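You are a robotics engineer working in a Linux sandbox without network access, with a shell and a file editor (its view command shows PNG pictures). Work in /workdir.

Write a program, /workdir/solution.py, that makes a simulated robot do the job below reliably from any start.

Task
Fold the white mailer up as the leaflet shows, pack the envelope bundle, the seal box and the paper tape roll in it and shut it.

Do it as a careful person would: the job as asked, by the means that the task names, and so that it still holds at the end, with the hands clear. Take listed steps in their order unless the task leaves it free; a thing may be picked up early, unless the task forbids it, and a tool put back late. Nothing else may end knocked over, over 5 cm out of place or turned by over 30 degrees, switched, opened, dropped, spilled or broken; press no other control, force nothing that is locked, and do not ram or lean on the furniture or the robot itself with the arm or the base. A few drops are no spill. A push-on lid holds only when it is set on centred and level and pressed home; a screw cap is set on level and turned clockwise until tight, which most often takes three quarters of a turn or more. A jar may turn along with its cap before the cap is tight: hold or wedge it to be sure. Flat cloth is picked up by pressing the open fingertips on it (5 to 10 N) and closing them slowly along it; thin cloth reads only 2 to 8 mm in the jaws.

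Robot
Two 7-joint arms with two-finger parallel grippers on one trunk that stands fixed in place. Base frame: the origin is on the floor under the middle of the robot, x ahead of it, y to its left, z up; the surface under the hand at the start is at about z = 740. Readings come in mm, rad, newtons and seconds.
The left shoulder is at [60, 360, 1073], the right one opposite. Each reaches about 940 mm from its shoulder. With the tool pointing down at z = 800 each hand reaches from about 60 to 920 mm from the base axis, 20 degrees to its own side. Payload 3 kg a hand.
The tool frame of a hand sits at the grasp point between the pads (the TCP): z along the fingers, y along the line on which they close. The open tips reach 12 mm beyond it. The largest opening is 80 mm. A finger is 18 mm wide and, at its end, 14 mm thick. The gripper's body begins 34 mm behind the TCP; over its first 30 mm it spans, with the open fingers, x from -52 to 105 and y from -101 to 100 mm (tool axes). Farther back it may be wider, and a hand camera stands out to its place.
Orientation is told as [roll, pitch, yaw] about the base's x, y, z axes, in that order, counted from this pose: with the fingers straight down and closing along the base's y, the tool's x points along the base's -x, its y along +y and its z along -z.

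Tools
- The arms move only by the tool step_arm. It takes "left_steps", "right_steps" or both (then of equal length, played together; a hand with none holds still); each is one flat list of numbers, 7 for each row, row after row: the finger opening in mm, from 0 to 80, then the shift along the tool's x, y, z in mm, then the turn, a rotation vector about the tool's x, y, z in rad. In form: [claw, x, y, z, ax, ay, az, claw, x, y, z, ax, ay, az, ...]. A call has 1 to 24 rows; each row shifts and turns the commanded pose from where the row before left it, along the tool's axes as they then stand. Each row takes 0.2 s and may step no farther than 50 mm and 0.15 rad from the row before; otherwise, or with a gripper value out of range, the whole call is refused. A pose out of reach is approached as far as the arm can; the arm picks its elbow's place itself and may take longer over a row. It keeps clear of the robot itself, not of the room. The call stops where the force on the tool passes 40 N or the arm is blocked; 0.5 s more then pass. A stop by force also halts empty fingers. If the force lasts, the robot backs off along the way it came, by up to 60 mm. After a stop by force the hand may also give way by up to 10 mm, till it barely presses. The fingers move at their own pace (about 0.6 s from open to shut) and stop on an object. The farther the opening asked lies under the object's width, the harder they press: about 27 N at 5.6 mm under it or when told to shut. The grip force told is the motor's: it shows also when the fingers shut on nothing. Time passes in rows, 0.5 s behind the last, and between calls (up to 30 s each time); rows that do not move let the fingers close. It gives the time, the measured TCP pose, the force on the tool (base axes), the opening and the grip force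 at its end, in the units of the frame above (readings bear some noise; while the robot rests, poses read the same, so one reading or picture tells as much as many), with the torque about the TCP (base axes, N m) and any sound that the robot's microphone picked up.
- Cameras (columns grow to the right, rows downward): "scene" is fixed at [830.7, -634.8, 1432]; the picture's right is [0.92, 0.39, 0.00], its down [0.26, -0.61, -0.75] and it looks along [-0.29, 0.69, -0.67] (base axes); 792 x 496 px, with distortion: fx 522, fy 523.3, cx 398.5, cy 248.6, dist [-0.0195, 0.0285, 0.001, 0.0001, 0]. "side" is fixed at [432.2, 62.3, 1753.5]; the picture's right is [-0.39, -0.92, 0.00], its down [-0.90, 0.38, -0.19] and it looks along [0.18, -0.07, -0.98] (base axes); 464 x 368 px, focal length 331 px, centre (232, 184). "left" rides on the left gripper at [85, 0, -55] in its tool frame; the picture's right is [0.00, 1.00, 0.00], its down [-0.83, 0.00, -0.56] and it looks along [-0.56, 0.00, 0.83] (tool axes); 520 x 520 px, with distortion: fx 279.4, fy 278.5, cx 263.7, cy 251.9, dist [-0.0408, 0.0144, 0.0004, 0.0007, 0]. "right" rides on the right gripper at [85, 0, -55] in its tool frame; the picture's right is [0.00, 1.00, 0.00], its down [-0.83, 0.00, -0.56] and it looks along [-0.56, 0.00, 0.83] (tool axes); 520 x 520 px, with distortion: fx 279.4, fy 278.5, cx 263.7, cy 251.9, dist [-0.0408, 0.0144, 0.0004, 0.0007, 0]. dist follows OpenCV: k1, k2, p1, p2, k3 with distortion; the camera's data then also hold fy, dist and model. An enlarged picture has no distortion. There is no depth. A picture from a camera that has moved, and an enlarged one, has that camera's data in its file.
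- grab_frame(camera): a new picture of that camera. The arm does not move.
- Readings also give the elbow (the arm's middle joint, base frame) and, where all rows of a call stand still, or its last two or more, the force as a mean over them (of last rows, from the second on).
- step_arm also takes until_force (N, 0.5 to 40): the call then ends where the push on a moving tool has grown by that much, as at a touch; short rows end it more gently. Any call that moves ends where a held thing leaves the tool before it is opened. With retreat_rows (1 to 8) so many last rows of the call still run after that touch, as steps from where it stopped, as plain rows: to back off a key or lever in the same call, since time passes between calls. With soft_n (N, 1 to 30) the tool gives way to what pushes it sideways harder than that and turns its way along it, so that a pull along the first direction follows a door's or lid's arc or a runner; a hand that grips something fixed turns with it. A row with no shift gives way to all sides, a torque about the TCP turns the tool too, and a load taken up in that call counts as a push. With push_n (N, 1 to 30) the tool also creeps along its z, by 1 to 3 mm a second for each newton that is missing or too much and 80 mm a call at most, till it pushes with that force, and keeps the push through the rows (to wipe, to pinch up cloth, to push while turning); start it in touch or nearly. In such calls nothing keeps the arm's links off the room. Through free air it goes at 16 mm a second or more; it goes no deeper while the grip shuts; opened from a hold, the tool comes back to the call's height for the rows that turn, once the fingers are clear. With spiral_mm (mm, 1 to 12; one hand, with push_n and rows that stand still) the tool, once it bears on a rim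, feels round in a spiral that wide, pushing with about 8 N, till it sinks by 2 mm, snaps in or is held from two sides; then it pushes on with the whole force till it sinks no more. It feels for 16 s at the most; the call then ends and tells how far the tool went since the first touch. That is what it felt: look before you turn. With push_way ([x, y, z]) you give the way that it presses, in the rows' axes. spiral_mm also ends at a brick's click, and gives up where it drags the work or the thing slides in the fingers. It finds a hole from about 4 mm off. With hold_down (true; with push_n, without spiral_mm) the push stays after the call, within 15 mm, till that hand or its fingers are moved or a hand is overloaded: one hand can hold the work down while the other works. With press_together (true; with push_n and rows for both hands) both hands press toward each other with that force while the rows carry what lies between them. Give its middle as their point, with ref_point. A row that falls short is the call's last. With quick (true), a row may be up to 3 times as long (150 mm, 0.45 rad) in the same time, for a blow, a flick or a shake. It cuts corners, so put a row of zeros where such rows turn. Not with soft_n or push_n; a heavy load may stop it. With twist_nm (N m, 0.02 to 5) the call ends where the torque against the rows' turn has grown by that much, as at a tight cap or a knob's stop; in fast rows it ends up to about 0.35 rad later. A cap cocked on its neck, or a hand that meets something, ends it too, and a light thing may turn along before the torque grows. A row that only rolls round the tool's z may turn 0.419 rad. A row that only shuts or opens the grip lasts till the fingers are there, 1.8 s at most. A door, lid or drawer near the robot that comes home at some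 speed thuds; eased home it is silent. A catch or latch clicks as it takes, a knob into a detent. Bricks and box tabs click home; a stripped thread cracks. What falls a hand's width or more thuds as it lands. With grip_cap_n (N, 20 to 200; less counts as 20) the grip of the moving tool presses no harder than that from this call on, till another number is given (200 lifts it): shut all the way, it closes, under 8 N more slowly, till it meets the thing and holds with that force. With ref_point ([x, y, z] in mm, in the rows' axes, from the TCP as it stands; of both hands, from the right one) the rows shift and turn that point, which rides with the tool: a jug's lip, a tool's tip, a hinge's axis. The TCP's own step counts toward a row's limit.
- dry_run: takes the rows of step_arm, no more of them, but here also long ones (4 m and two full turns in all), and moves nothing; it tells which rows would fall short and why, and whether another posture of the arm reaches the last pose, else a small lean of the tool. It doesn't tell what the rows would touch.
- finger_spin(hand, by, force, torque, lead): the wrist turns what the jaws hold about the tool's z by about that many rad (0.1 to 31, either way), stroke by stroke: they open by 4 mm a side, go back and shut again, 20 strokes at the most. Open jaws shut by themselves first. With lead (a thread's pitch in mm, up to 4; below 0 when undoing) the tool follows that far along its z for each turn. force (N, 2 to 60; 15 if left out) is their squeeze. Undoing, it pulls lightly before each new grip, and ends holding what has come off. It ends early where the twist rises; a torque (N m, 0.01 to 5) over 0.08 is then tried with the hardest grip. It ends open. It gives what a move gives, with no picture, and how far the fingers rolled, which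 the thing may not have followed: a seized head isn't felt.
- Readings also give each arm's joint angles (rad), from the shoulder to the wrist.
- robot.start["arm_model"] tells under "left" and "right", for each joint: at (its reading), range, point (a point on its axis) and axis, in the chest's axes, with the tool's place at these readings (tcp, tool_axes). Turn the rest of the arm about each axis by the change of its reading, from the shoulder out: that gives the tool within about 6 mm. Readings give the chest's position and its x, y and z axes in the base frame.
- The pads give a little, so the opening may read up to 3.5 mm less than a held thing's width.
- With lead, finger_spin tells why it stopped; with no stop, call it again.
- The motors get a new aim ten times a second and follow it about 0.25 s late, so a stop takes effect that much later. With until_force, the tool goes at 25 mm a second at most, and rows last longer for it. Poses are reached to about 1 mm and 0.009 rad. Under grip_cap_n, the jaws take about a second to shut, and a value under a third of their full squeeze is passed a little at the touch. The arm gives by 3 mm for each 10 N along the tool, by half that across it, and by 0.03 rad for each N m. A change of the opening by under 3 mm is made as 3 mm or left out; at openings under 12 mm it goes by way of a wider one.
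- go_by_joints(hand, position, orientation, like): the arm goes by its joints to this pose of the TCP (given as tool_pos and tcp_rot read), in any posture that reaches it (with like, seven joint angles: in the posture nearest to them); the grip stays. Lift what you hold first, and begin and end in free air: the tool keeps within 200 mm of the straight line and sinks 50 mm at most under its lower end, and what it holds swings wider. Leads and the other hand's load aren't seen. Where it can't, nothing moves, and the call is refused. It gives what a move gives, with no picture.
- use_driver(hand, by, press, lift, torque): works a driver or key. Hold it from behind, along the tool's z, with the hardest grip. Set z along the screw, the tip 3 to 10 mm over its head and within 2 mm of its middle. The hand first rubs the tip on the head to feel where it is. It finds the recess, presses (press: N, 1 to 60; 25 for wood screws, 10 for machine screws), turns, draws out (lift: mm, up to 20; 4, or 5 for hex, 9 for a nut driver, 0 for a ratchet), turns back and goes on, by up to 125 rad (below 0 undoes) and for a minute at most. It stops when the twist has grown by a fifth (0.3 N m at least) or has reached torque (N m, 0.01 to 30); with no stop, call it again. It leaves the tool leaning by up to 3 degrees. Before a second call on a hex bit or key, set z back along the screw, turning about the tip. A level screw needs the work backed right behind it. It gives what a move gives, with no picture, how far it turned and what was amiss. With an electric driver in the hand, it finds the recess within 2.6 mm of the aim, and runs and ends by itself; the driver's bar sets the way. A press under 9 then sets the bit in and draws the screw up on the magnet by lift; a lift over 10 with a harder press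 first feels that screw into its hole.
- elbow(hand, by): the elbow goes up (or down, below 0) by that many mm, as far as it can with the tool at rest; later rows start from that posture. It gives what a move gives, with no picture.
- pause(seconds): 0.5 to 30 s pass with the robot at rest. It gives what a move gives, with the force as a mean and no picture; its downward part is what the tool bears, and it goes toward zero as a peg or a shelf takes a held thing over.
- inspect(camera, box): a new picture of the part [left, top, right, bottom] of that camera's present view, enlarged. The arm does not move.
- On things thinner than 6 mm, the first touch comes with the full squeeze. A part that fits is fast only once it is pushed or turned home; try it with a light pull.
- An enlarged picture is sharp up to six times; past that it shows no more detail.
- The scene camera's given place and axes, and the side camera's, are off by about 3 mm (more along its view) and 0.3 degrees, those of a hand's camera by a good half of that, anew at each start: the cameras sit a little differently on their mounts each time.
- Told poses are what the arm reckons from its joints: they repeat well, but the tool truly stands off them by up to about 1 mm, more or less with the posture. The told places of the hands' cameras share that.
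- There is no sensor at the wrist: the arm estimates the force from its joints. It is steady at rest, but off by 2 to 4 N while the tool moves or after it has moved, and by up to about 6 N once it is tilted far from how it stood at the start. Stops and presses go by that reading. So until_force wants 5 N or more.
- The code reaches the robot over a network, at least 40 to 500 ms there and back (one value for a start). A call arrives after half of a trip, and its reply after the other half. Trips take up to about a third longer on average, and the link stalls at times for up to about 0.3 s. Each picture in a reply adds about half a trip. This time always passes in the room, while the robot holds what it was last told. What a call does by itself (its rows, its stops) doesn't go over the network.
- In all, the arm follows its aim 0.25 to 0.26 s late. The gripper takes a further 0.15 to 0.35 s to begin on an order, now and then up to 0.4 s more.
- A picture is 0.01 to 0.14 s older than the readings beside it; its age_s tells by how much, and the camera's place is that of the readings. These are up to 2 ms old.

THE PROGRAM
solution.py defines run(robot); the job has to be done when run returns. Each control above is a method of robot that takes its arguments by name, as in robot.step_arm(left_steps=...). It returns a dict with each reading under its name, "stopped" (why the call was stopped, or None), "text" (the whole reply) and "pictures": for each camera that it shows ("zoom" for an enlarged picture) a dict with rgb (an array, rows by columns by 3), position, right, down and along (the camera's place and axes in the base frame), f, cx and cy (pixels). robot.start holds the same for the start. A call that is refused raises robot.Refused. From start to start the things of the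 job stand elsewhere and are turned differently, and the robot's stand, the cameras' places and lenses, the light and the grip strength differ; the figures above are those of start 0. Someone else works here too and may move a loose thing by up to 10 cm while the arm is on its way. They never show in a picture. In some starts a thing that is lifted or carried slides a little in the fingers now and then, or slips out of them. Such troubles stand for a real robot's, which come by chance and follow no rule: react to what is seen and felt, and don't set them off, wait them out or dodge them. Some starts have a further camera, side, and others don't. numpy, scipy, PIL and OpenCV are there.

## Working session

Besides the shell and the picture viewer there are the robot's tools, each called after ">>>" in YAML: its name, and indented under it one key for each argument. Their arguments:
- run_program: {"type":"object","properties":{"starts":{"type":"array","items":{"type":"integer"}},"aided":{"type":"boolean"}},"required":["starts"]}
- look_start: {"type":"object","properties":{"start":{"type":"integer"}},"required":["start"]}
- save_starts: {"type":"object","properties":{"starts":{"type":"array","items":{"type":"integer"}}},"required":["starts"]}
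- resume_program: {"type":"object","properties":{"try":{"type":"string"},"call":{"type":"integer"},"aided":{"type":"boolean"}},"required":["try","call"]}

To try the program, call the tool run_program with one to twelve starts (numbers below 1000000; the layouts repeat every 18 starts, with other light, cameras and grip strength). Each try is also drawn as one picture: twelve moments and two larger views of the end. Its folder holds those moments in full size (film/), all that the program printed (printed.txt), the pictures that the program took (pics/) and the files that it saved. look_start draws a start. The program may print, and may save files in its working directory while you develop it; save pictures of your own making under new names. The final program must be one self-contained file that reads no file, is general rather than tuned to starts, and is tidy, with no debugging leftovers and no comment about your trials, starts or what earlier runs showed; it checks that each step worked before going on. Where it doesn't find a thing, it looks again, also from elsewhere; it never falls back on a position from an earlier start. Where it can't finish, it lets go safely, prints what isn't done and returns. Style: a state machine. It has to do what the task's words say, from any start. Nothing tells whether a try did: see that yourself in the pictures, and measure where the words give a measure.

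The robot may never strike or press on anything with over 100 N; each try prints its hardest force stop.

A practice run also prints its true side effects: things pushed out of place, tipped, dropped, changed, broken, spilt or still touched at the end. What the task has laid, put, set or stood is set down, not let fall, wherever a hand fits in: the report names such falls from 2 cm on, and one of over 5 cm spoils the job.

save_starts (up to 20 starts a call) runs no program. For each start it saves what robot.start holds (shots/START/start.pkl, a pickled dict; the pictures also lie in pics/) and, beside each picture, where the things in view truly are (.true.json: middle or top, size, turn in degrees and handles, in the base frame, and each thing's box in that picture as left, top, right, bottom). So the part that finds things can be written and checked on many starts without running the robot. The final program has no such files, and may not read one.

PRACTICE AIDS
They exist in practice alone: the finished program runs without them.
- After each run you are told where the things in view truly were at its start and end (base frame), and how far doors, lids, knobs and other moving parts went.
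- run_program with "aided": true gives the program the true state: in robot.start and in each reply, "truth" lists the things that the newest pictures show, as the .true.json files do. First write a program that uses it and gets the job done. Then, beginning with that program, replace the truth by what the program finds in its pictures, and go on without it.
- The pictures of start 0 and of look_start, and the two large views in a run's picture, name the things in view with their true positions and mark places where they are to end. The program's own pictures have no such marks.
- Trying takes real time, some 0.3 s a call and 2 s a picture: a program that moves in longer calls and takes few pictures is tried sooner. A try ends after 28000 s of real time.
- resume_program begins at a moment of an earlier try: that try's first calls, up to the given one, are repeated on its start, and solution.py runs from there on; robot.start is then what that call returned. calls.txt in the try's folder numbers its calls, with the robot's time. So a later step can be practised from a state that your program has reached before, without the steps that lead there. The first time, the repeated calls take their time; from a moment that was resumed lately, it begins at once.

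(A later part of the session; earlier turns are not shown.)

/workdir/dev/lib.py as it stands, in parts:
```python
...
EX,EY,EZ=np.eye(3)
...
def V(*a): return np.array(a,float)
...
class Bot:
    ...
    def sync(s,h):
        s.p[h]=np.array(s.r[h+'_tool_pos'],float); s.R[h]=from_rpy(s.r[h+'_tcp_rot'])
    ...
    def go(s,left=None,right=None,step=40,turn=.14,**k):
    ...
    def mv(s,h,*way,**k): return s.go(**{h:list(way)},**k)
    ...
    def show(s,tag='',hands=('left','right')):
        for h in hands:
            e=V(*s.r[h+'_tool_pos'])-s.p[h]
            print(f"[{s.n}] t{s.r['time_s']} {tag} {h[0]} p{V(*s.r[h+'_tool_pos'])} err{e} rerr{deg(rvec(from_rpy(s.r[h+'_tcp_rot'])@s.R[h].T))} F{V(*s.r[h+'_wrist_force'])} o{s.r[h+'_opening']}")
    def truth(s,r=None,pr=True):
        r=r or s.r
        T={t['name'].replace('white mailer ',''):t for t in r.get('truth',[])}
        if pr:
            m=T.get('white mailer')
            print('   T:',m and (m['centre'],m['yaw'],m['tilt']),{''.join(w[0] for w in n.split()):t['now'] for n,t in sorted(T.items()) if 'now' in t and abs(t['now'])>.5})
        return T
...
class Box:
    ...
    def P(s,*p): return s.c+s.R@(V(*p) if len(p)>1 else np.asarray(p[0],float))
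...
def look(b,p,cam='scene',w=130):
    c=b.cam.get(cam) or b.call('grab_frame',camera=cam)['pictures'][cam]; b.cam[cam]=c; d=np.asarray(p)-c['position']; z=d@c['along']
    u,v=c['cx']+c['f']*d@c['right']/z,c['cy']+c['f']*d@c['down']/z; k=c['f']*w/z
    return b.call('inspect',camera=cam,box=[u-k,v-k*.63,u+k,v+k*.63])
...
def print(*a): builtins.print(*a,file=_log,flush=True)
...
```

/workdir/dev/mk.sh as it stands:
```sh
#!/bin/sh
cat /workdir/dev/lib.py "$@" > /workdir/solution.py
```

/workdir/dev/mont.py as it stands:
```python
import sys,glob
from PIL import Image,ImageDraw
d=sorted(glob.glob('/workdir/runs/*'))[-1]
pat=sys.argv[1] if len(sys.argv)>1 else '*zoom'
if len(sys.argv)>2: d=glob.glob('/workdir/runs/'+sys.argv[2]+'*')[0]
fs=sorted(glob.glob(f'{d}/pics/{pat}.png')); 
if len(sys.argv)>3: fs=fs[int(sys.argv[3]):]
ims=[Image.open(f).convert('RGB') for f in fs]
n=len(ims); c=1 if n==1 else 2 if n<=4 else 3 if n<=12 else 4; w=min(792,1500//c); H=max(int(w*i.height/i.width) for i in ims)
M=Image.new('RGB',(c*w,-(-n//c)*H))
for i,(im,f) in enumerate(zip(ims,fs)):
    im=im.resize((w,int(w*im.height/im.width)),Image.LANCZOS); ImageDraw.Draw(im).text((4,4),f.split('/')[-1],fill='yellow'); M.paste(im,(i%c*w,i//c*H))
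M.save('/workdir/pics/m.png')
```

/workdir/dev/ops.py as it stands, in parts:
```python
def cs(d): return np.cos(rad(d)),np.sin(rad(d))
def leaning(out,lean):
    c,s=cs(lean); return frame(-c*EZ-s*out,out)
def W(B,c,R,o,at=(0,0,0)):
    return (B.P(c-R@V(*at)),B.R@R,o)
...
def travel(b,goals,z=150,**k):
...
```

```bash
cd /workdir; dev/L; python3 dev/mont.py '*zoom' $(ls runs | tail -1 | cut -c1-3) -2
```

```text
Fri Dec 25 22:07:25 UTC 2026
/workdir/runs/027_start5
   T: ([601.0, -20.0, 741.0], -90.0, 0) {'bw': 69.1, 'fw': 90.2, 'lbe': -0.9, 'lfe': -9.0, 'rbe': 90.0, 'rfe': 89.9, 'riw': 121.5, 'row': 90.4, 'rwt': 57.9}
   T: ([601.0, -21.0, 741.0], -90.0, 0) {'bw': 68.8, 'fw': 90.2, 'lbe': -0.9, 'lfe': -9.0, 'rbe': 89.7, 'rfe': 89.7, 'riw': 120.0, 'row': 90.2, 'rwt': 52.8}
[2] t222.9 dz3 r p[601.1 -98.5 779.5] err[0.5 1.1 2.7] rerr[ 0.3 -0.1  0.1] F[-1.1  2.7  6.7] o12.9
   T: ([601.0, -21.0, 741.0], -90.0, 0) {'bw': 68.7, 'fw': 90.2, 'lbe': -0.9, 'lfe': -9.0, 'rbe': 89.7, 'rfe': 89.7, 'riw': 120.5, 'row': 90.2, 'rwt': 52.8}
[] []
[3] t224.2 dz6 r p[601.3 -98.4 775.4] err[0.7 1.2 1.6] rerr[ 0.  -0.1  0. ] F[-0.8  2.6  5.2] o12.8
   T: ([601.0, -21.0, 741.0], -90.0, 0) {'bw': 68.5, 'fw': 90.2, 'lbe': -0.9, 'lfe': -9.0, 'rbe': 89.8, 'rfe': 89.8, 'riw': 121.1, 'row': 90.3, 'rwt': 53.1}
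[] []
[4] t225.2 dz8 r p[601.4 -97.9 775.5] err[0.8 1.7 3.7] rerr[ 0.2 -0.2  0. ] F[-3.   2.5  9.9] o13.7
   T: ([601.0, -21.0, 741.0], -90.0, 0) {'bw': 68.3, 'fw': 90.2, 'lbe': -0.9, 'lfe': -9.0, 'rbe': 89.7, 'rfe': 89.7, 'riw': 121.3, 'row': 90.2, 'rwt': 51.3}
[] []
[5] t226.3 dz10 r p[601.4 -97.9 775.4] err[0.8 1.7 5.6] rerr[ 0.1 -0.2  0. ] F[-4.9  1.1 14.2] o13.7
   T: ([601.0, -21.0, 741.0], -90.0, 0) {'bw': 68.2, 'fw': 90.2, 'lbe': -0.8, 'lfe': -9.0, 'rbe': 89.7, 'rfe': 89.7, 'riw': 121.4, 'row': 90.2, 'rwt': 51.3}
[] []
[6] t227.3 dz12 r p[601.5 -97.9 775.3] err[0.9 1.7 7.5] rerr[ 0.1 -0.3  0.1] F[-6.5  0.1 18.6] o13.7
   T: ([601.0, -21.0, 741.0], -90.0, 0) {'bw': 68.1, 'fw': 90.1, 'lbe': -0.8, 'lfe': -9.0, 'rbe': 89.7, 'rfe': 89.7, 'riw': 121.3, 'row': 90.2, 'rwt': 51.5}
[] []
[7] t228.3 dz14 r p[601.7 -97.9 775.2] err[1.1 1.7 9.4] rerr[ 0.1 -0.4  0.1] F[-8.3 -0.8 23. ] o13.7
   T: ([601.0, -21.0, 741.0], -90.0, 0) {'bw': 67.9, 'fw': 90.1, 'lbe': -0.8, 'lfe': -9.0, 'rbe': 89.7, 'rfe': 89.7, 'riw': 120.9, 'row': 90.2, 'rwt': 51.9}
[] []
   T: ([601.0, -20.0, 741.0], -90.0, 0) {'bw': 67.7, 'fw': 90.3, 'lbe': -0.8, 'lfe': -9.0, 'rbe': 89.2, 'rfe': 89.7, 'riw': 110.7, 'row': 89.4, 'rwt': 52.6}
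   T: ([601.0, -20.0, 742.0], -90.0, 0) {'bw': 67.8, 'fw': 90.3, 'lbe': -0.8, 'lfe': -9.0, 'rbe': 82.8, 'rfe': 89.7, 'riw': 72.3, 'row': 51.7, 'rwt': 39.8}
   T: ([601.0, -20.0, 742.0], -90.0, 0) {'bw': 68.1, 'fw': 90.3, 'lbe': -0.8, 'lfe': -9.0, 'llw': -1.2, 'l': -18.9, 'rbe': 82.8, 'rfe': 89.7, 'riw': 72.3, 'row': 51.6}
```

View /workdir/pics/m.png

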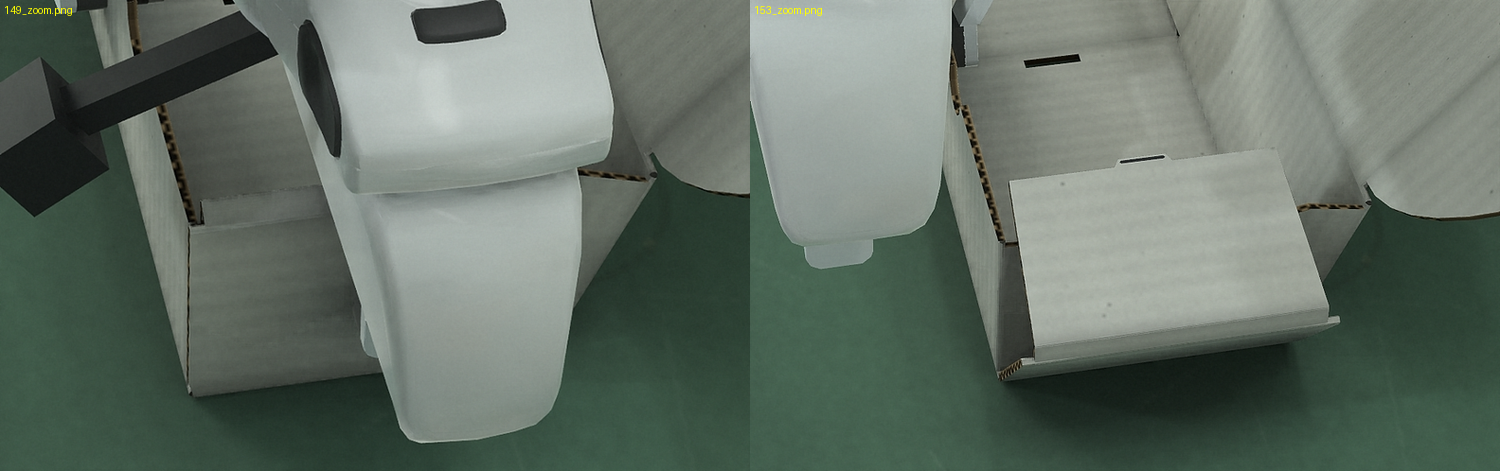

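```bash
cd /workdir; cat > dev/e18.py <<'E'
def snd(r): print([l for l in r['text'].split('\n') if 'sound' in l or 'click' in l or 'heard' in l],[k for k in r if 'sound' in k])
def run(robot):
    b=Bot(robot); B=Box((601,-20),-90); H,K='left','right'; b.o[H]=0; s=1
    b.mv(K,(None,None,12),(None,)); b.truth()
    b.mv(H,(None,None,30),(None,),(b.p[H]+60*EZ-20*EX,))
    R=leaning(-EY,0); hook=lambda a,r=197:W(B,V(-50,51.5+r*cs(a)[0],r*cs(a)[1]),R,30,(9,0,11.5))
    b.mv(H,(b.p[H]+V(0,80,170),))
    travel(b,{H:hook(42,205)},z=260); b.show('behind'); b.truth()
    for a0,a1 in ((45,70),(72,80),(82,86)):
        b.mv(H,*[hook(a) for a in np.linspace(a0,a1,6)]); b.show(f'a{a1}'); b.truth()
    p=b.p[K]
    for dz in (3,6,9,12,14):
        r=b.mv(K,(p-dz*EZ,),step=1); b.show(f'dz{dz}',[K]); b.truth(); snd(r)
    r=b.mv(K,(None,None,0),(None,),(None,)); b.show('sq',[K]); b.truth(); snd(r)
    look(b,B.P(80,0,60),w=200)
    b.mv(K,(None,None,30),(None,),(None,)); b.truth(); b.mv(K,(b.p[K]+80*EZ,)); b.truth()
    b.mv(H,hook(70),hook(60),(b.p[H]+V(80,100,60),)); 
    travel(b,{K:W(B,V(150,-120,200),leaning(-EY,0),80)},z=150); b.truth(look(b,B.P(50,0,40),w=130))
E
dev/mk.sh dev/ops.py dev/e18.py
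```

```text
(no output)
```

>>> resume_program:
  try: "026_start5"
  call: 107
  aided: true

```text
start 5: the program ran to its end; ended at 250 s after 20 calls; force stops 0; side effects: none; picture: runs/028_start5/film.png
truly, at the start (base frame, mm): white mailer middle [645.0, -19.0, 741.0], turned -175.0 degrees; envelope bundle middle [509.0, 253.0, 748.0], turned 90.0 degrees; white mailer inside top [645.0, -23.0, 743.0], turned -175.0 degrees; seal box middle [735.0, 184.0, 748.0], turned -41.0 degrees; paper tape roll middle [490.0, -314.0, 748.0], turned -21.0 degrees; white mailer right lid wing middle [566.0, -192.0, 741.0], turned to 0.0 degrees (shut 90.0, open 0.0); white mailer front wall middle [637.0, 63.0, 741.0], turned to 0.0 degrees (shut 90.0, open 0.0); white mailer right back ear middle [551.0, -110.0, 741.0], turned to 0.0 degrees (shut 90.0, open 0.0); white mailer left front ear middle [739.0, 72.0, 741.0], turned to -0.0 degrees (shut 90.0, open 0.0); white mailer right front ear middle [535.0, 52.0, 741.0], turned to -0.0 degrees (shut 90.0, open 0.0); white mailer right inner wall middle [462.0, -37.0, 741.0], turned to -0.0 degrees (shut 90.0, open 0.0); white mailer right wall top middle [496.0, -33.0, 741.0], turned to -0.0 degrees (shut 90.0, open 0.0); white mailer lid middle [661.0, -183.0, 741.0], turned to -0.0 degrees (shut 90.0, open 0.0); white mailer tuck flap middle [668.0, -260.0, 741.0], turned to -0.0 degrees (shut 90.0, open 0.0); gusset envelope left flap middle [600.0, -380.0, 741.0], turned to -0.0 degrees (shut 90.0, open 0.0); white mailer right outer wall middle [531.0, -30.0, 741.0], turned to -0.0 degrees (shut 90.0, open 0.0)
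truly, at the end (base frame, mm): white mailer middle [540.0, -27.0, 782.0], turned -88.0 degrees; seal box middle [706.0, 214.0, 748.0], turned -84.0 degrees; paper tape roll middle [490.0, -314.0, 748.0], turned -21.0 degrees; white mailer right front ear middle [549.0, -107.0, 826.0], turned to 89.9 degrees (shut 90.0, open 0.0); white mailer right wall top middle [587.0, -147.0, 814.0], turned to 39.9 degrees (shut 90.0, open 0.0); white mailer right outer wall middle [564.0, -129.0, 797.0], turned to 52.2 degrees (shut 90.0, open 0.0); white mailer right inner wall middle [595.0, -117.0, 821.0], turned to 72.8 degrees (shut 90.0, open 0.0); white mailer front wall middle [532.0, -28.0, 844.0], turned to 85.9 degrees (shut 90.0, open 0.0); white mailer right back ear middle [598.0, -108.0, 770.0], turned to 82.4 degrees (shut 90.0, open 0.0); white mailer left front ear middle [524.0, 74.0, 846.0], turned to -9.0 degrees (shut 90.0, open 0.0); white mailer back wall middle [602.0, -25.0, 749.0], turned to 66.4 degrees (shut 90.0, open 0.0); white mailer right lid wing middle [685.0, -116.0, 752.0], turned to -0.0 degrees (shut 90.0, open 0.0); white mailer left outer wall middle [536.0, 88.0, 783.0], turned to 1.2 degrees (shut 90.0, open 0.0); white mailer lid middle [682.0, -21.0, 752.0], turned to -19.0 degrees (shut 90.0, open 0.0); gusset envelope left flap middle [600.0, -380.0, 741.0], turned to -0.0 degrees (shut 90.0, open 0.0); gusset envelope left gusset middle [600.0, -410.0, 741.0], turned to -0.0 degrees (shut 90.0, open 0.0)
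truly, parts that move: white mailer right lid wing turns from 90 (shut) to 0 (open) degrees: 0 at the start, 0 to 0.1 on the way, -0 at the end; white mailer front wall turns from 90 (shut) to 0 (open) degrees: 0 at the start, 0 to 90.2 on the way, 85.9 at the end; white mailer right back ear turns from 90 (shut) to 0 (open) degrees: 0 at the start, 0 to 90 on the way, 82.4 at the end; white mailer left front ear turns from 90 (shut) to 0 (open) degrees: -0 at the start, -9 to -0 on the way, -9 at the end; white mailer right front ear turns from 90 (shut) to 0 (open) degrees: -0 at the start, -0 to 89.9 on the way, 89.9 at the end; white mailer right inner wall turns from 90 (shut) to 0 (open) degrees: -0 at the start, -0 to 123 on the way, 72.8 at the end; white mailer right wall top turns from 90 (shut) to 0 (open) degrees: -0 at the start, -0 to 57.9 on the way, 39.9 at the end; white mailer lid turns from 90 (shut) to 0 (open) degrees: -0 at the start, -19.6 to -0 on the way, -19 at the end
```

```bash
cd /workdir; dev/L; python3 dev/mont.py '*zoom' $(ls runs | tail -1 | cut -c1-3) -2
```

```text
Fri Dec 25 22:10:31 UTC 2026
/workdir/runs/028_start5
   T: ([601.0, -21.0, 741.0], -90.0, 0) {'bw': 68.8, 'fw': 90.2, 'lfe': -9.0, 'l': -18.9, 'rbe': 89.7, 'rfe': 89.7, 'riw': 120.0, 'row': 90.2, 'rwt': 52.8}
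[4] t228.5 behind l p[ 791.4   36.3 1001.4] err[-22.4   6.3 112.7] rerr[-0.7 -1.3 -7.2] F[-1.5 -1.5 -0.2] o29.5
[4] t228.5 behind r p[ 601.1 -100.2  779.6] err[ 0.5 -0.6 -0.2] rerr[ 0.1  0.  -0. ] F[-0.2 -0.6  1.4] o12.9
   T: ([602.0, -23.0, 741.0], -90.0, 0) {'bw': 68.1, 'fw': 86.0, 'lfe': -9.0, 'llw': -1.2, 'l': -18.9, 'rbe': 89.8, 'rfe': 89.8, 'riw': 120.6, 'row': 90.3, 'rwt': 52.6, 'tf': -1.2}
[5] t230.4 a70 l p[ 705.4   47.9 1046.6] err[-23.5  17.9 110. ] rerr[-0.4 -1.6 -7.2] F[ 0.4 -2.2 -0.4] o29.5
[5] t230.4 a70 r p[ 601.  -100.   779.5] err[ 0.4 -0.4 -0.3] rerr[ 0.1  0.  -0. ] F[-0.2 -0.5  1. ] o12.8
   T: ([601.0, -23.0, 741.0], -90.0, 0) {'bw': 67.9, 'fw': 86.0, 'lfe': -9.0, 'l': -18.9, 'rbe': 89.9, 'rfe': 89.8, 'riw': 120.6, 'row': 90.3, 'rwt': 52.8, 'tf': -1.2}
[6] t232.2 a80 l p[ 672.6   51.4 1054.6] err[-23.1  21.4 109.1] rerr[-0.4 -1.5 -7.2] F[-1.8 -2.3  0.1] o29.5
[6] t232.2 a80 r p[ 601.  -100.1  779.5] err[ 0.4 -0.5 -0.3] rerr[ 0.1  0.  -0. ] F[-0.4 -0.5  1.4] o12.8
   T: ([601.0, -23.0, 741.0], -90.0, 0) {'bw': 67.8, 'fw': 86.0, 'lfe': -9.0, 'l': -18.9, 'rbe': 89.9, 'rfe': 89.8, 'riw': 120.5, 'row': 90.3, 'rwt': 53.1, 'tf': -1.2}
[7] t234.0 a86 l p[ 651.9   53.9 1056.8] err[-23.3  23.9 108.8] rerr[-0.4 -1.5 -7.2] F[ 0.9 -0.9 -1.8] o29.5
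[7] t234.0 a86 r p[ 601.  -100.1  779.4] err[ 0.4 -0.5 -0.4] rerr[ 0.1  0.  -0. ] F[ 0.1 -0.4  0.9] o12.8
   T: ([601.0, -23.0, 741.0], -90.0, 0) {'bw': 67.7, 'fw': 86.0, 'lfe': -9.0, 'l': -18.8, 'rbe': 89.9, 'rfe': 89.8, 'riw': 120.4, 'row': 90.3, 'rwt': 53.3, 'tf': -1.2}
[8] t235.2 dz3 r p[ 601.7 -100.   778.1] err[ 1.1 -0.4  1.3] rerr[ 0.1  0.  -0. ] F[-1.4 -1.5  4.2] o12.8
   T: ([601.0, -23.0, 741.0], -90.0, 0) {'bw': 67.6, 'fw': 86.0, 'lfe': -9.0, 'l': -18.8, 'rbe': 89.9, 'rfe': 89.9, 'riw': 120.3, 'row': 90.3, 'rwt': 53.8, 'tf': -1.2}
[] []
[9] t236.5 dz6 r p[ 601.7 -100.3  775.6] err[ 1.1 -0.7  1.8] rerr[ 0.2 -0.1 -0.1] F[-1.  -3.5  6.8] o13.2
   T: ([601.0, -23.0, 741.0], -90.0, 0) {'bw': 67.5, 'fw': 86.0, 'lfe': -9.0, 'l': -18.8, 'rbe': 89.7, 'rfe': 89.8, 'riw': 120.6, 'row': 90.2, 'rwt': 52.8, 'tf': -1.2}
[] []
[10] t237.7 dz9 r p[ 601.8 -100.3  775.5] err[ 1.2 -0.7  4.7] rerr[ 0.2 -0.2  0. ] F[-2.2 -2.9 12.6] o13.2
   T: ([601.0, -23.0, 741.0], -90.0, 0) {'bw': 67.4, 'fw': 86.0, 'lfe': -9.0, 'l': -18.8, 'rbe': 89.8, 'rfe': 89.8, 'riw': 120.6, 'row': 90.2, 'rwt': 52.8, 'tf': -1.2}
[] []
[11] t238.9 dz12 r p[ 601.9 -100.2  775.3] err[ 1.3 -0.6  7.5] rerr[ 0.2 -0.4  0. ] F[-4.8 -4.1 19.1] o13.3
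   T: ([601.0, -23.0, 741.0], -90.0, 0) {'bw': 67.3, 'fw': 86.0, 'lfe': -9.0, 'l': -18.8, 'rbe': 89.7, 'rfe': 89.8, 'riw': 120.2, 'row': 90.2, 'rwt': 53.3, 'tf': -1.2}
[] []
[12] t239.9 dz14 r p[ 602.  -100.2  775.2] err[ 1.4 -0.6  9.4] rerr[ 0.2 -0.4  0. ] F[-6.9 -5.  23.8] o13.3
   T: ([601.0, -23.0, 741.0], -90.0, 0) {'bw': 67.2, 'fw': 86.0, 'lfe': -9.0, 'l': -18.8, 'rbe': 89.7, 'rfe': 89.8, 'riw': 119.6, 'row': 90.2, 'rwt': 53.8, 'tf': -1.2}
[] []
[13] t241.5 sq r p[ 603.  -101.4  774.8] err[ 2.4 -1.8  9. ] rerr[-0.5 -0.4 -0.3] F[-6.6 -6.7 24.1] o9.3
   T: ([603.0, -21.0, 746.0], -90.0, 3) {'bw': 67.0, 'fw': 86.0, 'lfe': -9.0, 'l': -18.8, 'rbe': 89.9, 'rfe': 89.8, 'riw': 123.0, 'row': 90.4, 'rwt': 56.2, 'tf': -1.2}
[] []
   T: ([602.0, -29.0, 741.0], -90.0, 0) {'bw': 66.8, 'fw': 86.0, 'lfe': -9.0, 'llw': -1.2, 'l': -19.0, 'rbe': 88.9, 'rfe': 89.9, 'riw': 104.8, 'row': 88.9, 'rwt': 53.2}
   T: ([574.0, -35.0, 789.0], -88.0, 40) {'bw': 66.8, 'fw': 86.0, 'lfe': -9.0, 'llw': -1.2, 'low': 2.2, 'l': -19.6, 'rbe': 88.2, 'rfe': 89.9, 'riw': 93.7, 'row': 87.4, 'rwt': 50.2}
   T: ([540.0, -27.0, 782.0], -88.0, 53) {'bw': 66.4, 'fw': 85.9, 'lfe': -9.0, 'low': 1.2, 'l': -19.0, 'rbe': 82.4, 'rfe': 89.9, 'riw': 72.8, 'row': 52.2, 'rwt': 39.9}
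```

View /workdir/pics/m.png

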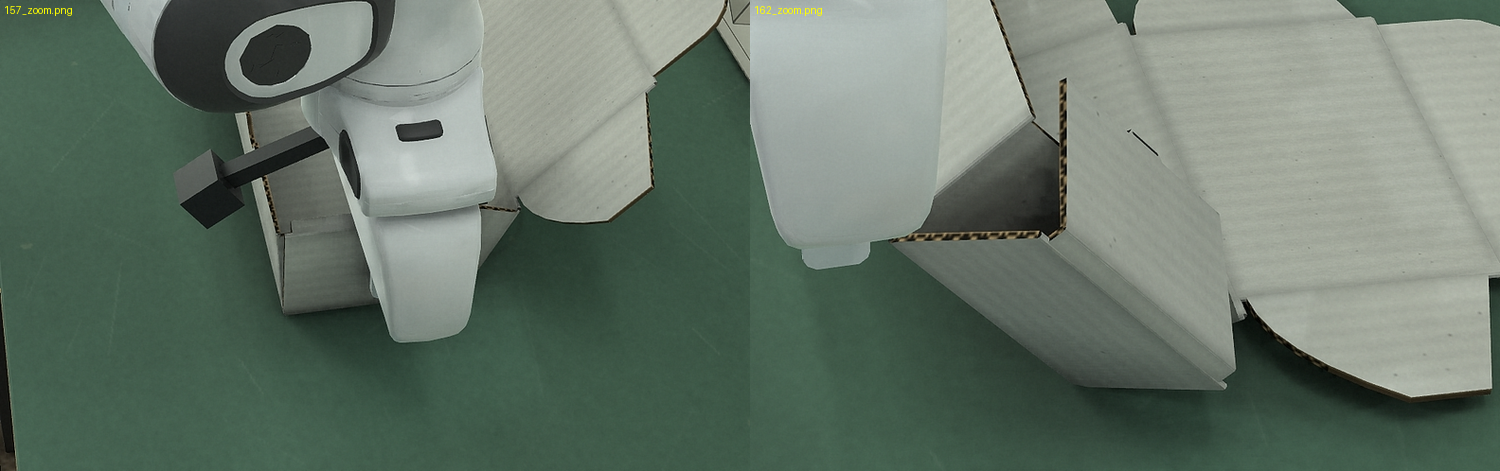

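```bash
cd /workdir; python3 - <<'E'
s=open('dev/e18.py').read()
s=s.replace("b.mv(K,(None,None,12),(None,)); b.truth()","b.o[K]=6; b.go(left=[(b.p[H]-70*EX,)],right=[(b.p[K]-70*EX,)],step=10); B=Box((531,-20),-90); b.mv(K,(None,None,12),(None,)); b.truth()")
s=s.replace("b.mv(K,(None,None,30),(None,),(None,)); b.truth(); b.mv(K,(b.p[K]+80*EZ,)); b.truth()","b.mv(K,(b.p[K]+10*EZ,None,0)); b.sync(K); b.mv(K,(None,None,30),(None,),(None,)); b.truth(); b.mv(K,(None,None,80),(None,),(None,)); b.truth(); b.mv(K,(b.p[K]+80*EZ,)); b.truth()")
open('dev/e18.py','w').write(s)
E
dev/mk.sh dev/ops.py dev/e18.py
```

```text
(no output)
```

>>> resume_program:
  try: "026_start5"
  call: 107
  aided: true

```text
start 5: the program ran to its end; ended at 255 s after 23 calls; force stops 0; side effects: none; picture: runs/029_start5/film.png
truly, at the start (base frame, mm): white mailer middle [645.0, -19.0, 741.0], turned -175.0 degrees; envelope bundle middle [509.0, 253.0, 748.0], turned 90.0 degrees; white mailer inside top [645.0, -23.0, 743.0], turned -175.0 degrees; seal box middle [735.0, 184.0, 748.0], turned -41.0 degrees; paper tape roll middle [490.0, -314.0, 748.0], turned -21.0 degrees; white mailer right lid wing middle [566.0, -192.0, 741.0], turned to 0.0 degrees (shut 90.0, open 0.0); white mailer front wall middle [637.0, 63.0, 741.0], turned to 0.0 degrees (shut 90.0, open 0.0); white mailer right back ear middle [551.0, -110.0, 741.0], turned to 0.0 degrees (shut 90.0, open 0.0); white mailer left front ear middle [739.0, 72.0, 741.0], turned to -0.0 degrees (shut 90.0, open 0.0); white mailer right front ear middle [535.0, 52.0, 741.0], turned to -0.0 degrees (shut 90.0, open 0.0); white mailer right inner wall middle [462.0, -37.0, 741.0], turned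 to -0.0 degrees (shut 90.0, open 0.0); white mailer right wall top middle [496.0, -33.0, 741.0], turned to -0.0 degrees (shut 90.0, open 0.0); white mailer lid middle [661.0, -183.0, 741.0], turned to -0.0 degrees (shut 90.0, open 0.0); white mailer tuck flap middle [668.0, -260.0, 741.0], turned to -0.0 degrees (shut 90.0, open 0.0); gusset envelope left flap middle [600.0, -380.0, 741.0], turned to -0.0 degrees (shut 90.0, open 0.0); white mailer right outer wall middle [531.0, -30.0, 741.0], turned to -0.0 degrees (shut 90.0, open 0.0)
truly, at the end (base frame, mm): white mailer middle [527.0, -24.0, 741.0], turned -88.0 degrees; envelope bundle middle [509.0, 253.0, 748.0], turned 90.0 degrees; white mailer inside top [531.0, -24.0, 743.0], turned -88.0 degrees; seal box middle [706.0, 214.0, 748.0], turned -84.0 degrees; paper tape roll middle [490.0, -314.0, 748.0], turned -21.0 degrees; white mailer right inner wall middle [530.0, -117.0, 806.0], turned to 73.0 degrees (shut 90.0, open 0.0); white mailer right wall top middle [531.0, -146.0, 795.0], turned to 40.7 degrees (shut 90.0, open 0.0); white mailer left lid wing middle [590.0, 73.0, 853.0], turned to -1.2 degrees (shut 90.0, open 0.0); white mailer tuck flap middle [596.0, -22.0, 931.0], turned to 1.5 degrees (shut 90.0, open 0.0); white mailer right front ear middle [499.0, -105.0, 773.0], turned to 89.9 degrees (shut 90.0, open 0.0); white mailer right lid wing middle [596.0, -117.0, 853.0], turned to 0.0 degrees (shut 90.0, open 0.0); white mailer right outer wall middle [531.0, -127.0, 766.0], turned to 51.9 degrees (shut 90.0, open 0.0); white mailer front wall middle [474.0, -26.0, 773.0], turned to 85.9 degrees (shut 90.0, open 0.0); white mailer right back ear middle [565.0, -106.0, 775.0],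 turned to 83.4 degrees (shut 90.0, open 0.0); white mailer lid middle [593.0, -22.0, 853.0], turned to 7.3 degrees (shut 90.0, open 0.0); white mailer left back ear middle [581.0, 80.0, 771.0], turned to -0.8 degrees (shut 90.0, open 0.0)
truly, parts that move: white mailer right lid wing turns from 90 (shut) to 0 (open) degrees: 0 at the start, 0 to 0.1 on the way, 0 at the end; white mailer front wall turns from 90 (shut) to 0 (open) degrees: 0 at the start, 0 to 90.2 on the way, 85.9 at the end; white mailer right back ear turns from 90 (shut) to 0 (open) degrees: 0 at the start, 0 to 90 on the way, 83.4 at the end; white mailer left front ear turns from 90 (shut) to 0 (open) degrees: -0 at the start, -9 to -0 on the way, -9 at the end; white mailer right front ear turns from 90 (shut) to 0 (open) degrees: -0 at the start, -0 to 89.9 on the way, 89.9 at the end; white mailer right inner wall turns from 90 (shut) to 0 (open) degrees: -0 at the start, -0 to 123.3 on the way, 73 at the end; white mailer right wall top turns from 90 (shut) to 0 (open) degrees: -0 at the start, -0 to 57.9 on the way, 40.7 at the end; white mailer lid turns from 90 (shut) to 0 (open) degrees: -0 at the start, -18.9 to 26.9 on the way, 7.3 at the end
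```

```bash
cd /workdir; dev/L; python3 dev/mont.py '*zoom' $(ls runs | tail -1 | cut -c1-3) -2
```

```text
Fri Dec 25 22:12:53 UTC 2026
/workdir/runs/029_start5
   T: ([531.0, -21.0, 741.0], -90.0, 0) {'bw': 68.5, 'fw': 90.2, 'lfe': -9.0, 'l': -18.9, 'rbe': 89.7, 'rfe': 89.7, 'riw': 120.1, 'row': 90.2, 'rwt': 53.2}
[5] t230.9 behind l p[743.5  30.  890.3] err[-0.3 -0.   1.6] rerr[-0.  -0.1 -0.1] F[-1.7 -2.1  0.3] o29.5
[5] t230.9 behind r p[ 531.  -100.4  779.5] err[ 0.4 -0.8 -0.3] rerr[0. 0. 0.] F[ 0.2 -1.4  3.4] o12.8
   T: ([531.0, -23.0, 741.0], -90.0, 0) {'bw': 67.8, 'fw': 86.0, 'lfe': -9.0, 'llw': -1.2, 'l': -18.8, 'rbe': 89.9, 'rfe': 89.8, 'riw': 120.4, 'row': 90.3, 'rwt': 53.1, 'tf': -1.2}
[6] t232.8 a70 l p[658.5  30.8 936.9] err[-0.4  0.8  0.3] rerr[ 0.  -0.2 -0. ] F[ 1.2 -1.6 -1.1] o29.5
[6] t232.8 a70 r p[ 530.8 -100.1  779.5] err[ 0.2 -0.5 -0.3] rerr[0. 0. 0.] F[ 1.5 -1.1  1.7] o12.8
   T: ([531.0, -23.0, 741.0], -90.0, 0) {'bw': 67.7, 'fw': 86.0, 'lfe': -9.0, 'llw': -1.2, 'l': 6.2, 'rbe': 89.9, 'rfe': 89.8, 'riw': 120.3, 'row': 90.3, 'rwt': 53.4, 'tf': 2.2}
[7] t234.6 a80 l p[625.3  30.1 945.9] err[-0.4  0.1  0.4] rerr[ 0.  -0.1 -0. ] F[ 0.1 -1.3 -0.5] o29.5
[7] t234.6 a80 r p[ 530.8 -100.   779.4] err[ 0.2 -0.4 -0.4] rerr[0.  0.  0.1] F[ 0.5 -0.6  2.3] o12.8
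   T: ([531.0, -23.0, 742.0], -90.0, 0) {'bw': 67.7, 'fw': 86.0, 'lfe': -9.0, 'llw': -1.2, 'l': 18.1, 'rbe': 89.9, 'rfe': 89.8, 'riw': 120.2, 'row': 90.3, 'rwt': 53.5, 'tf': 3.1}
[8] t236.4 a86 l p[605.3  30.7 948.1] err[0.1 0.7 0.1] rerr[ 0.  -0.2 -0. ] F[-0.3 -1.6 -1.7] o29.5
[8] t236.4 a86 r p[530.6 -99.6 779.5] err[ 0.   0.  -0.3] rerr[0.1 0.  0.1] F[-0.4 -0.4  2.5] o12.6
   T: ([529.0, -22.0, 742.0], -89.0, 1) {'bw': 67.6, 'fw': 86.0, 'lfe': -9.0, 'llw': -1.2, 'l': 24.7, 'rbe': 89.9, 'rfe': 89.8, 'riw': 120.2, 'row': 90.3, 'rwt': 54.0, 'tf': 3.4}
[9] t237.6 dz3 r p[531.2 -99.5 777.4] err[0.6 0.1 0.6] rerr[ 0.1 -0.1  0.1] F[ 0.1 -0.8  5. ] o12.6
   T: ([528.0, -21.0, 743.0], -88.0, 1) {'bw': 67.6, 'fw': 86.0, 'lfe': -9.0, 'llw': -1.2, 'l': 24.6, 'rbe': 89.9, 'rfe': 89.8, 'riw': 120.9, 'row': 90.3, 'rwt': 54.3, 'tf': 3.4}
[] []
[10] t238.8 dz6 r p[531.5 -99.2 775.4] err[0.9 0.4 1.6] rerr[ 0.3 -0.2  0.1] F[-1.1  1.8  7.5] o13.0
   T: ([527.0, -22.0, 742.0], -87.0, 0) {'bw': 67.5, 'fw': 86.0, 'lfe': -9.0, 'llw': -1.2, 'l': 24.5, 'rbe': 89.8, 'rfe': 89.8, 'riw': 121.1, 'row': 90.3, 'rwt': 53.1, 'tf': 3.3}
[] []
[11] t240.0 dz9 r p[531.6 -99.3 775.3] err[1.  0.3 4.5] rerr[ 0.3 -0.3  0.1] F[-3.3  0.4 14.3] o13.0
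   T: ([527.0, -22.0, 742.0], -87.0, 0) {'bw': 67.4, 'fw': 86.0, 'lfe': -9.0, 'llw': -1.2, 'l': 24.7, 'rbe': 89.8, 'rfe': 89.8, 'riw': 121.2, 'row': 90.3, 'rwt': 53.2, 'tf': 3.3}
[] []
[12] t241.2 dz12 r p[531.7 -99.2 775.2] err[1.1 0.4 7.4] rerr[ 0.3 -0.4  0.1] F[-3.6 -1.1 20.6] o13.2
   T: ([528.0, -22.0, 742.0], -87.0, 0) {'bw': 67.3, 'fw': 86.0, 'lfe': -9.0, 'llw': -1.2, 'l': 24.9, 'rbe': 89.8, 'rfe': 89.8, 'riw': 120.8, 'row': 90.3, 'rwt': 53.4, 'tf': 3.3}
[] []
[13] t242.3 dz14 r p[531.8 -99.2 775.1] err[1.2 0.4 9.3] rerr[ 0.3 -0.4  0.1] F[-5.2 -2.1 25.4] o13.2
   T: ([528.0, -22.0, 742.0], -87.0, 0) {'bw': 67.3, 'fw': 86.0, 'lfe': -9.0, 'llw': -1.2, 'l': 25.1, 'rbe': 89.8, 'rfe': 89.8, 'riw': 120.4, 'row': 90.2, 'rwt': 53.9, 'tf': 3.3}
[] []
[14] t243.9 sq r p[ 532.3 -100.1  775. ] err[ 1.7 -0.5  9.2] rerr[-0.3 -0.4  0.3] F[-5.3 -4.8 23.6] o8.7
   T: ([530.0, -20.0, 742.0], -89.0, 1) {'bw': 67.1, 'fw': 86.0, 'lfe': -9.0, 'llw': -1.2, 'l': 26.8, 'rbe': 89.9, 'rfe': 89.8, 'riw': 123.3, 'row': 90.4, 'rwt': 55.9, 'tf': 3.3}
[] []
   T: ([528.0, -21.0, 742.0], -88.0, 0) {'bw': 67.0, 'fw': 86.0, 'lfe': -9.0, 'llw': -1.2, 'l': 25.8, 'rbe': 89.4, 'rfe': 89.9, 'riw': 115.3, 'row': 89.8, 'rwt': 50.8, 'tf': 3.2}
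   T: ([528.0, -21.0, 741.0], -88.0, 0) {'bw': 79.0, 'fw': 85.9, 'lfe': -9.0, 'llw': -1.2, 'l': 9.3, 'rbe': 89.1, 'rfe': 89.9, 'riw': 87.7, 'row': 88.7, 'rwt': 54.7, 'tf': 1.8}
   T: ([527.0, -24.0, 741.0], -88.0, 0) {'bw': 79.5, 'fw': 85.9, 'lfe': -9.0, 'llw': -1.2, 'l': 8.2, 'rbe': 83.4, 'rfe': 89.9, 'riw': 73.0, 'row': 51.9, 'rwt': 40.7, 'tf': 1.6}
   T: ([527.0, -24.0, 741.0], -88.0, 0) {'bw': 79.6, 'fw': 85.9, 'lbe': -0.8, 'llw': -1.2, 'l': 7.3, 'rbe': 83.4, 'rfe': 89.9, 'riw': 73.0, 'row': 51.9, 'rwt': 40.7, 'tf': 1.5}
```

View /workdir/pics/m.png

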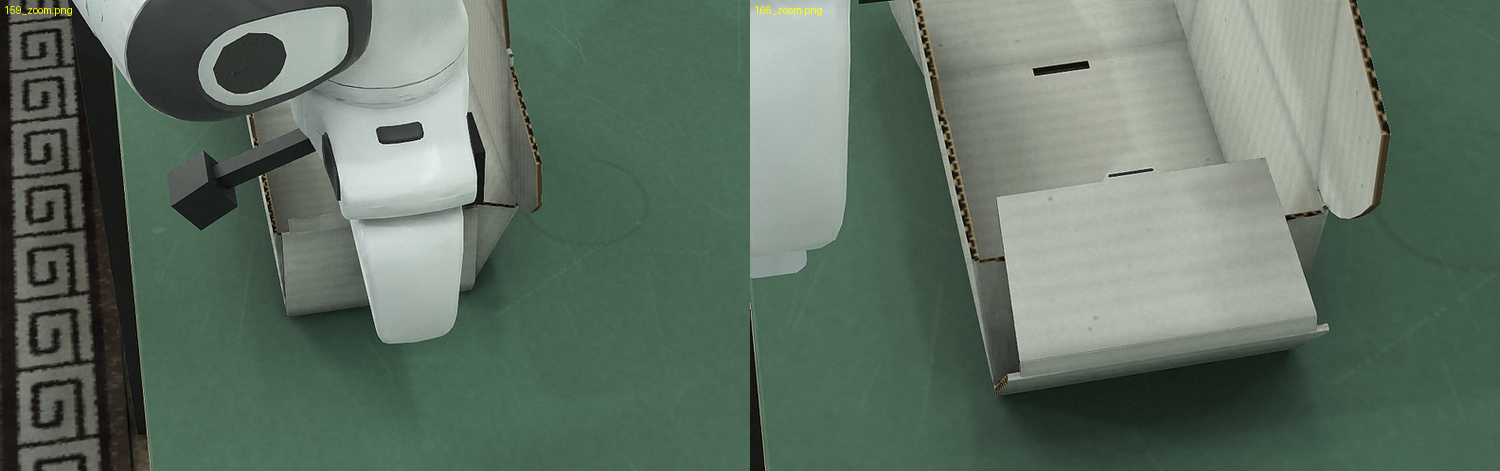

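```bash
cd /workdir
cat dev/map.py dev/cam.py; python3 dev/map.py; ls -la pics | tail
```

```text
import sys,json,glob; sys.path.insert(0,'dev')
from geo import *; from cam import *
from PIL import Image,ImageDraw
S=.36
tiles=[]
for s in range(18):
    T={}
    for f in glob.glob(f'shots/{s}/pics/*.true.json'):
        d=json.load(open(f))
        for t in (d if isinstance(d,list) else d['things']): T[t['name']]=t
    c=load(f'shots/{s}/pics/000_side.png')
    im,ok=ortho(c,(0,0,740),(0,-1,0),(1,0,0),(-550,600),(280,1000),S)
    im=Image.fromarray(im); D=ImageDraw.Draw(im)
    px=lambda p:((-p[1]+550)*S,(1000-p[0])*S)
    for n,t in T.items():
        if 'size' in t and 'centre' in t and 'now' not in t:
            R=rot((0,0,1),t['yaw']); w,h=t['size'][:2]
            D.polygon([px(np.array(t['centre'])+R@(a*w/2,b*h/2,0)) for a,b in((1,1),(1,-1),(-1,-1),(-1,1))],outline='yellow')
    m=T['white mailer']; R=rot((0,0,1),m['yaw'])
    for p in polys({}).values(): D.polygon([px(np.array(m['centre'])+R@q) for q in p],outline='red')
    for x in range(300,1000,100): D.line([px((x,550)),px((x,530))],fill='cyan'); 
    for y in range(-500,600,100): D.line([px((280,y)),px((300,y))],fill='cyan' if y else 'red')
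    D.text((5,5),str(s),fill='magenta'); tiles.append(np.array(im))
    print(s,m['centre'][:2],m['yaw'],{n:(t['centre'][:2]) for n,t in T.items() if n in('envelope bundle','seal box','paper tape roll')},[ (n,t['centre']) for n,t in T.items() if 'centre' in t and not n.startswith(('white mailer','gusset envelope ')) and n not in('envelope bundle','seal box','paper tape roll')])
Image.fromarray(np.vstack([np.hstack(tiles[i*3:i*3+3]) for i in range(6)])).save('pics/map.png')
import json, numpy as np, cv2
from PIL import Image
def load(png):
    c=json.load(open(png[:-4]+'.json'))
    for k in ('position','right','down','along','dist'):
        if k in c: c[k]=np.array(c[k],float)
    c['rgb']=np.array(Image.open(png).convert('RGB'))
    return c
def project(c,P):
    P=np.asarray(P,float)-c['position']
    z=P@c['along']; x=P@c['right']/z; y=P@c['down']/z
    if 'dist' in c:
        k1,k2,p1,p2,k3=c['dist']; r2=x*x+y*y; g=1+k1*r2+k2*r2*r2+k3*r2**3
        x,y=x*g+2*p1*x*y+p2*(r2+2*x*x), y*g+p1*(r2+2*y*y)+2*p2*x*y
    return np.stack([c['cx']+c['f']*x,c['cy']+c.get('fy',c['f'])*y],-1)
def ortho(c,O,U,V,ur,vr,s):
    u=np.arange(ur[0],ur[1],1/s); v=np.arange(vr[1],vr[0],-1/s)
    P=np.asarray(O,float)+u[None,:,None]*np.asarray(U)+v[:,None,None]*np.asarray(V)
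    p=project(c,P).astype(np.float32)
    h,w=c['rgb'].shape[:2]
    ok=(p[...,0]>1)&(p[...,0]<w-2)&(p[...,1]>1)&(p[...,1]<h-2)
    return cv2.remap(c['rgb'],p[...,0]-.5,p[...,1]-.5,cv2.INTER_CUBIC),ok
0 [577.0, 17.0] -116.0 {'envelope bundle': [601.0, 285.0], 'seal box': [458.0, 253.0], 'paper tape roll': [612.0, -287.0]} []
1 [687.0, -92.0] 114.0 {'envelope bundle': [528.0, 138.0], 'seal box': [698.0, 150.0], 'paper tape roll': [697.0, -407.0]} []
2 [558.0, -100.0] -93.0 {'envelope bundle': [657.0, 190.0], 'seal box': [758.0, 138.0], 'paper tape roll': [695.0, -286.0]} []
3 [667.0, -82.0] 77.0 {'envelope bundle': [720.0, 292.0], 'seal box': [467.0, 148.0], 'paper tape roll': [523.0, -330.0]} []
4 [555.0, 56.0] -126.0 {'envelope bundle': [474.0, 328.0], 'seal box': [692.0, 292.0], 'paper tape roll': [466.0, -226.0]} []
5 [645.0, -19.0] -175.0 {'envelope bundle': [509.0, 253.0], 'seal box': [735.0, 184.0], 'paper tape roll': [490.0, -314.0]} []
6 [650.0, -115.0] -36.0 {'envelope bundle': [696.0, 249.0], 'seal box': [488.0, 214.0], 'paper tape roll': [545.0, -273.0]} []
7 [560.0, -76.0] 43.0 {'envelope bundle': [451.0, 211.0], 'seal box': [650.0, 170.0], 'paper tape roll': [547.0, -310.0]} []
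8 [547.0, -49.0] -105.0 {'envelope bundle': [545.0, 236.0], 'seal box': [717.0, 167.0], 'paper tape roll': [729.0, -341.0]} []
9 [576.0, 91.0] -175.0 {'envelope bundle': [497.0, 275.0], 'seal box': [700.0, 276.0], 'paper tape roll': [504.0, -310.0]} []
10 [476.0, -180.0] -27.0 {'envelope bundle': [484.0, 163.0], 'seal box': [642.0, 130.0], 'paper tape roll': [463.0, -386.0]} [('gusset envelope', [550.0, -600.0, 741.0])]
11 [563.0, -6.0] -137.0 {'envelope bundle': [427.0, 168.0], 'seal box': [759.0, 186.0], 'paper tape roll': [399.0, -229.0]} []
12 [567.0, 32.0] -128.0 {'envelope bundle': [595.0, 348.0], 'seal box': [820.0, 283.0], 'paper tape roll': [651.0, -276.0]} []
13 [549.0, -2.0] -176.0 {'envelope bundle': [413.0, 169.0], 'seal box': [583.0, 182.0], 'paper tape roll': [428.0, -396.0]} []
14 [619.0, -156.0] -110.0 {'envelope bundle': [560.0, 47.0], 'seal box': [794.0, 44.0], 'paper tape roll': [671.0, -363.0]} []
15 [632.0, -137.0] 147.0 {'envelope bundle': [647.0, 121.0], 'seal box': [464.0, 194.0], 'paper tape roll': [485.0, -461.0]} []
16 [487.0, -138.0] -109.0 {'envelope bundle': [412.0, 116.0], 'seal box': [730.0, 36.0], 'paper tape roll': [500.0, -406.0]} []
17 [572.0, 23.0] -152.0 {'envelope bundle': [470.0, 266.0], 'seal box': [652.0, 338.0], 'paper tape roll': [488.0, -201.0]} []
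drwxr-xr-x 2 agent agent    4096 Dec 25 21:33 .
drwxr-xr-x 7 agent agent    4096 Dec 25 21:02 ..
-rw-r--r-- 1 agent agent 2157612 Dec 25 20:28 blank.png
-rw-r--r-- 1 agent agent 1648934 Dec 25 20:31 hand.png
-rw-r--r-- 1 agent agent 1887193 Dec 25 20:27 leaf.png
-rw-r--r-- 1 agent agent  862808 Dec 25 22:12 m.png
-rw-r--r-- 1 agent agent 3121858 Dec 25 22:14 map.png
-rw-r--r-- 1 agent agent 3364329 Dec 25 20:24 scenes0.png
-rw-r--r-- 1 agent agent 3181926 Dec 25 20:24 scenes1.png
-rw-r--r-- 1 agent agent 3434378 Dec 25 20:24 scenes2.png
```

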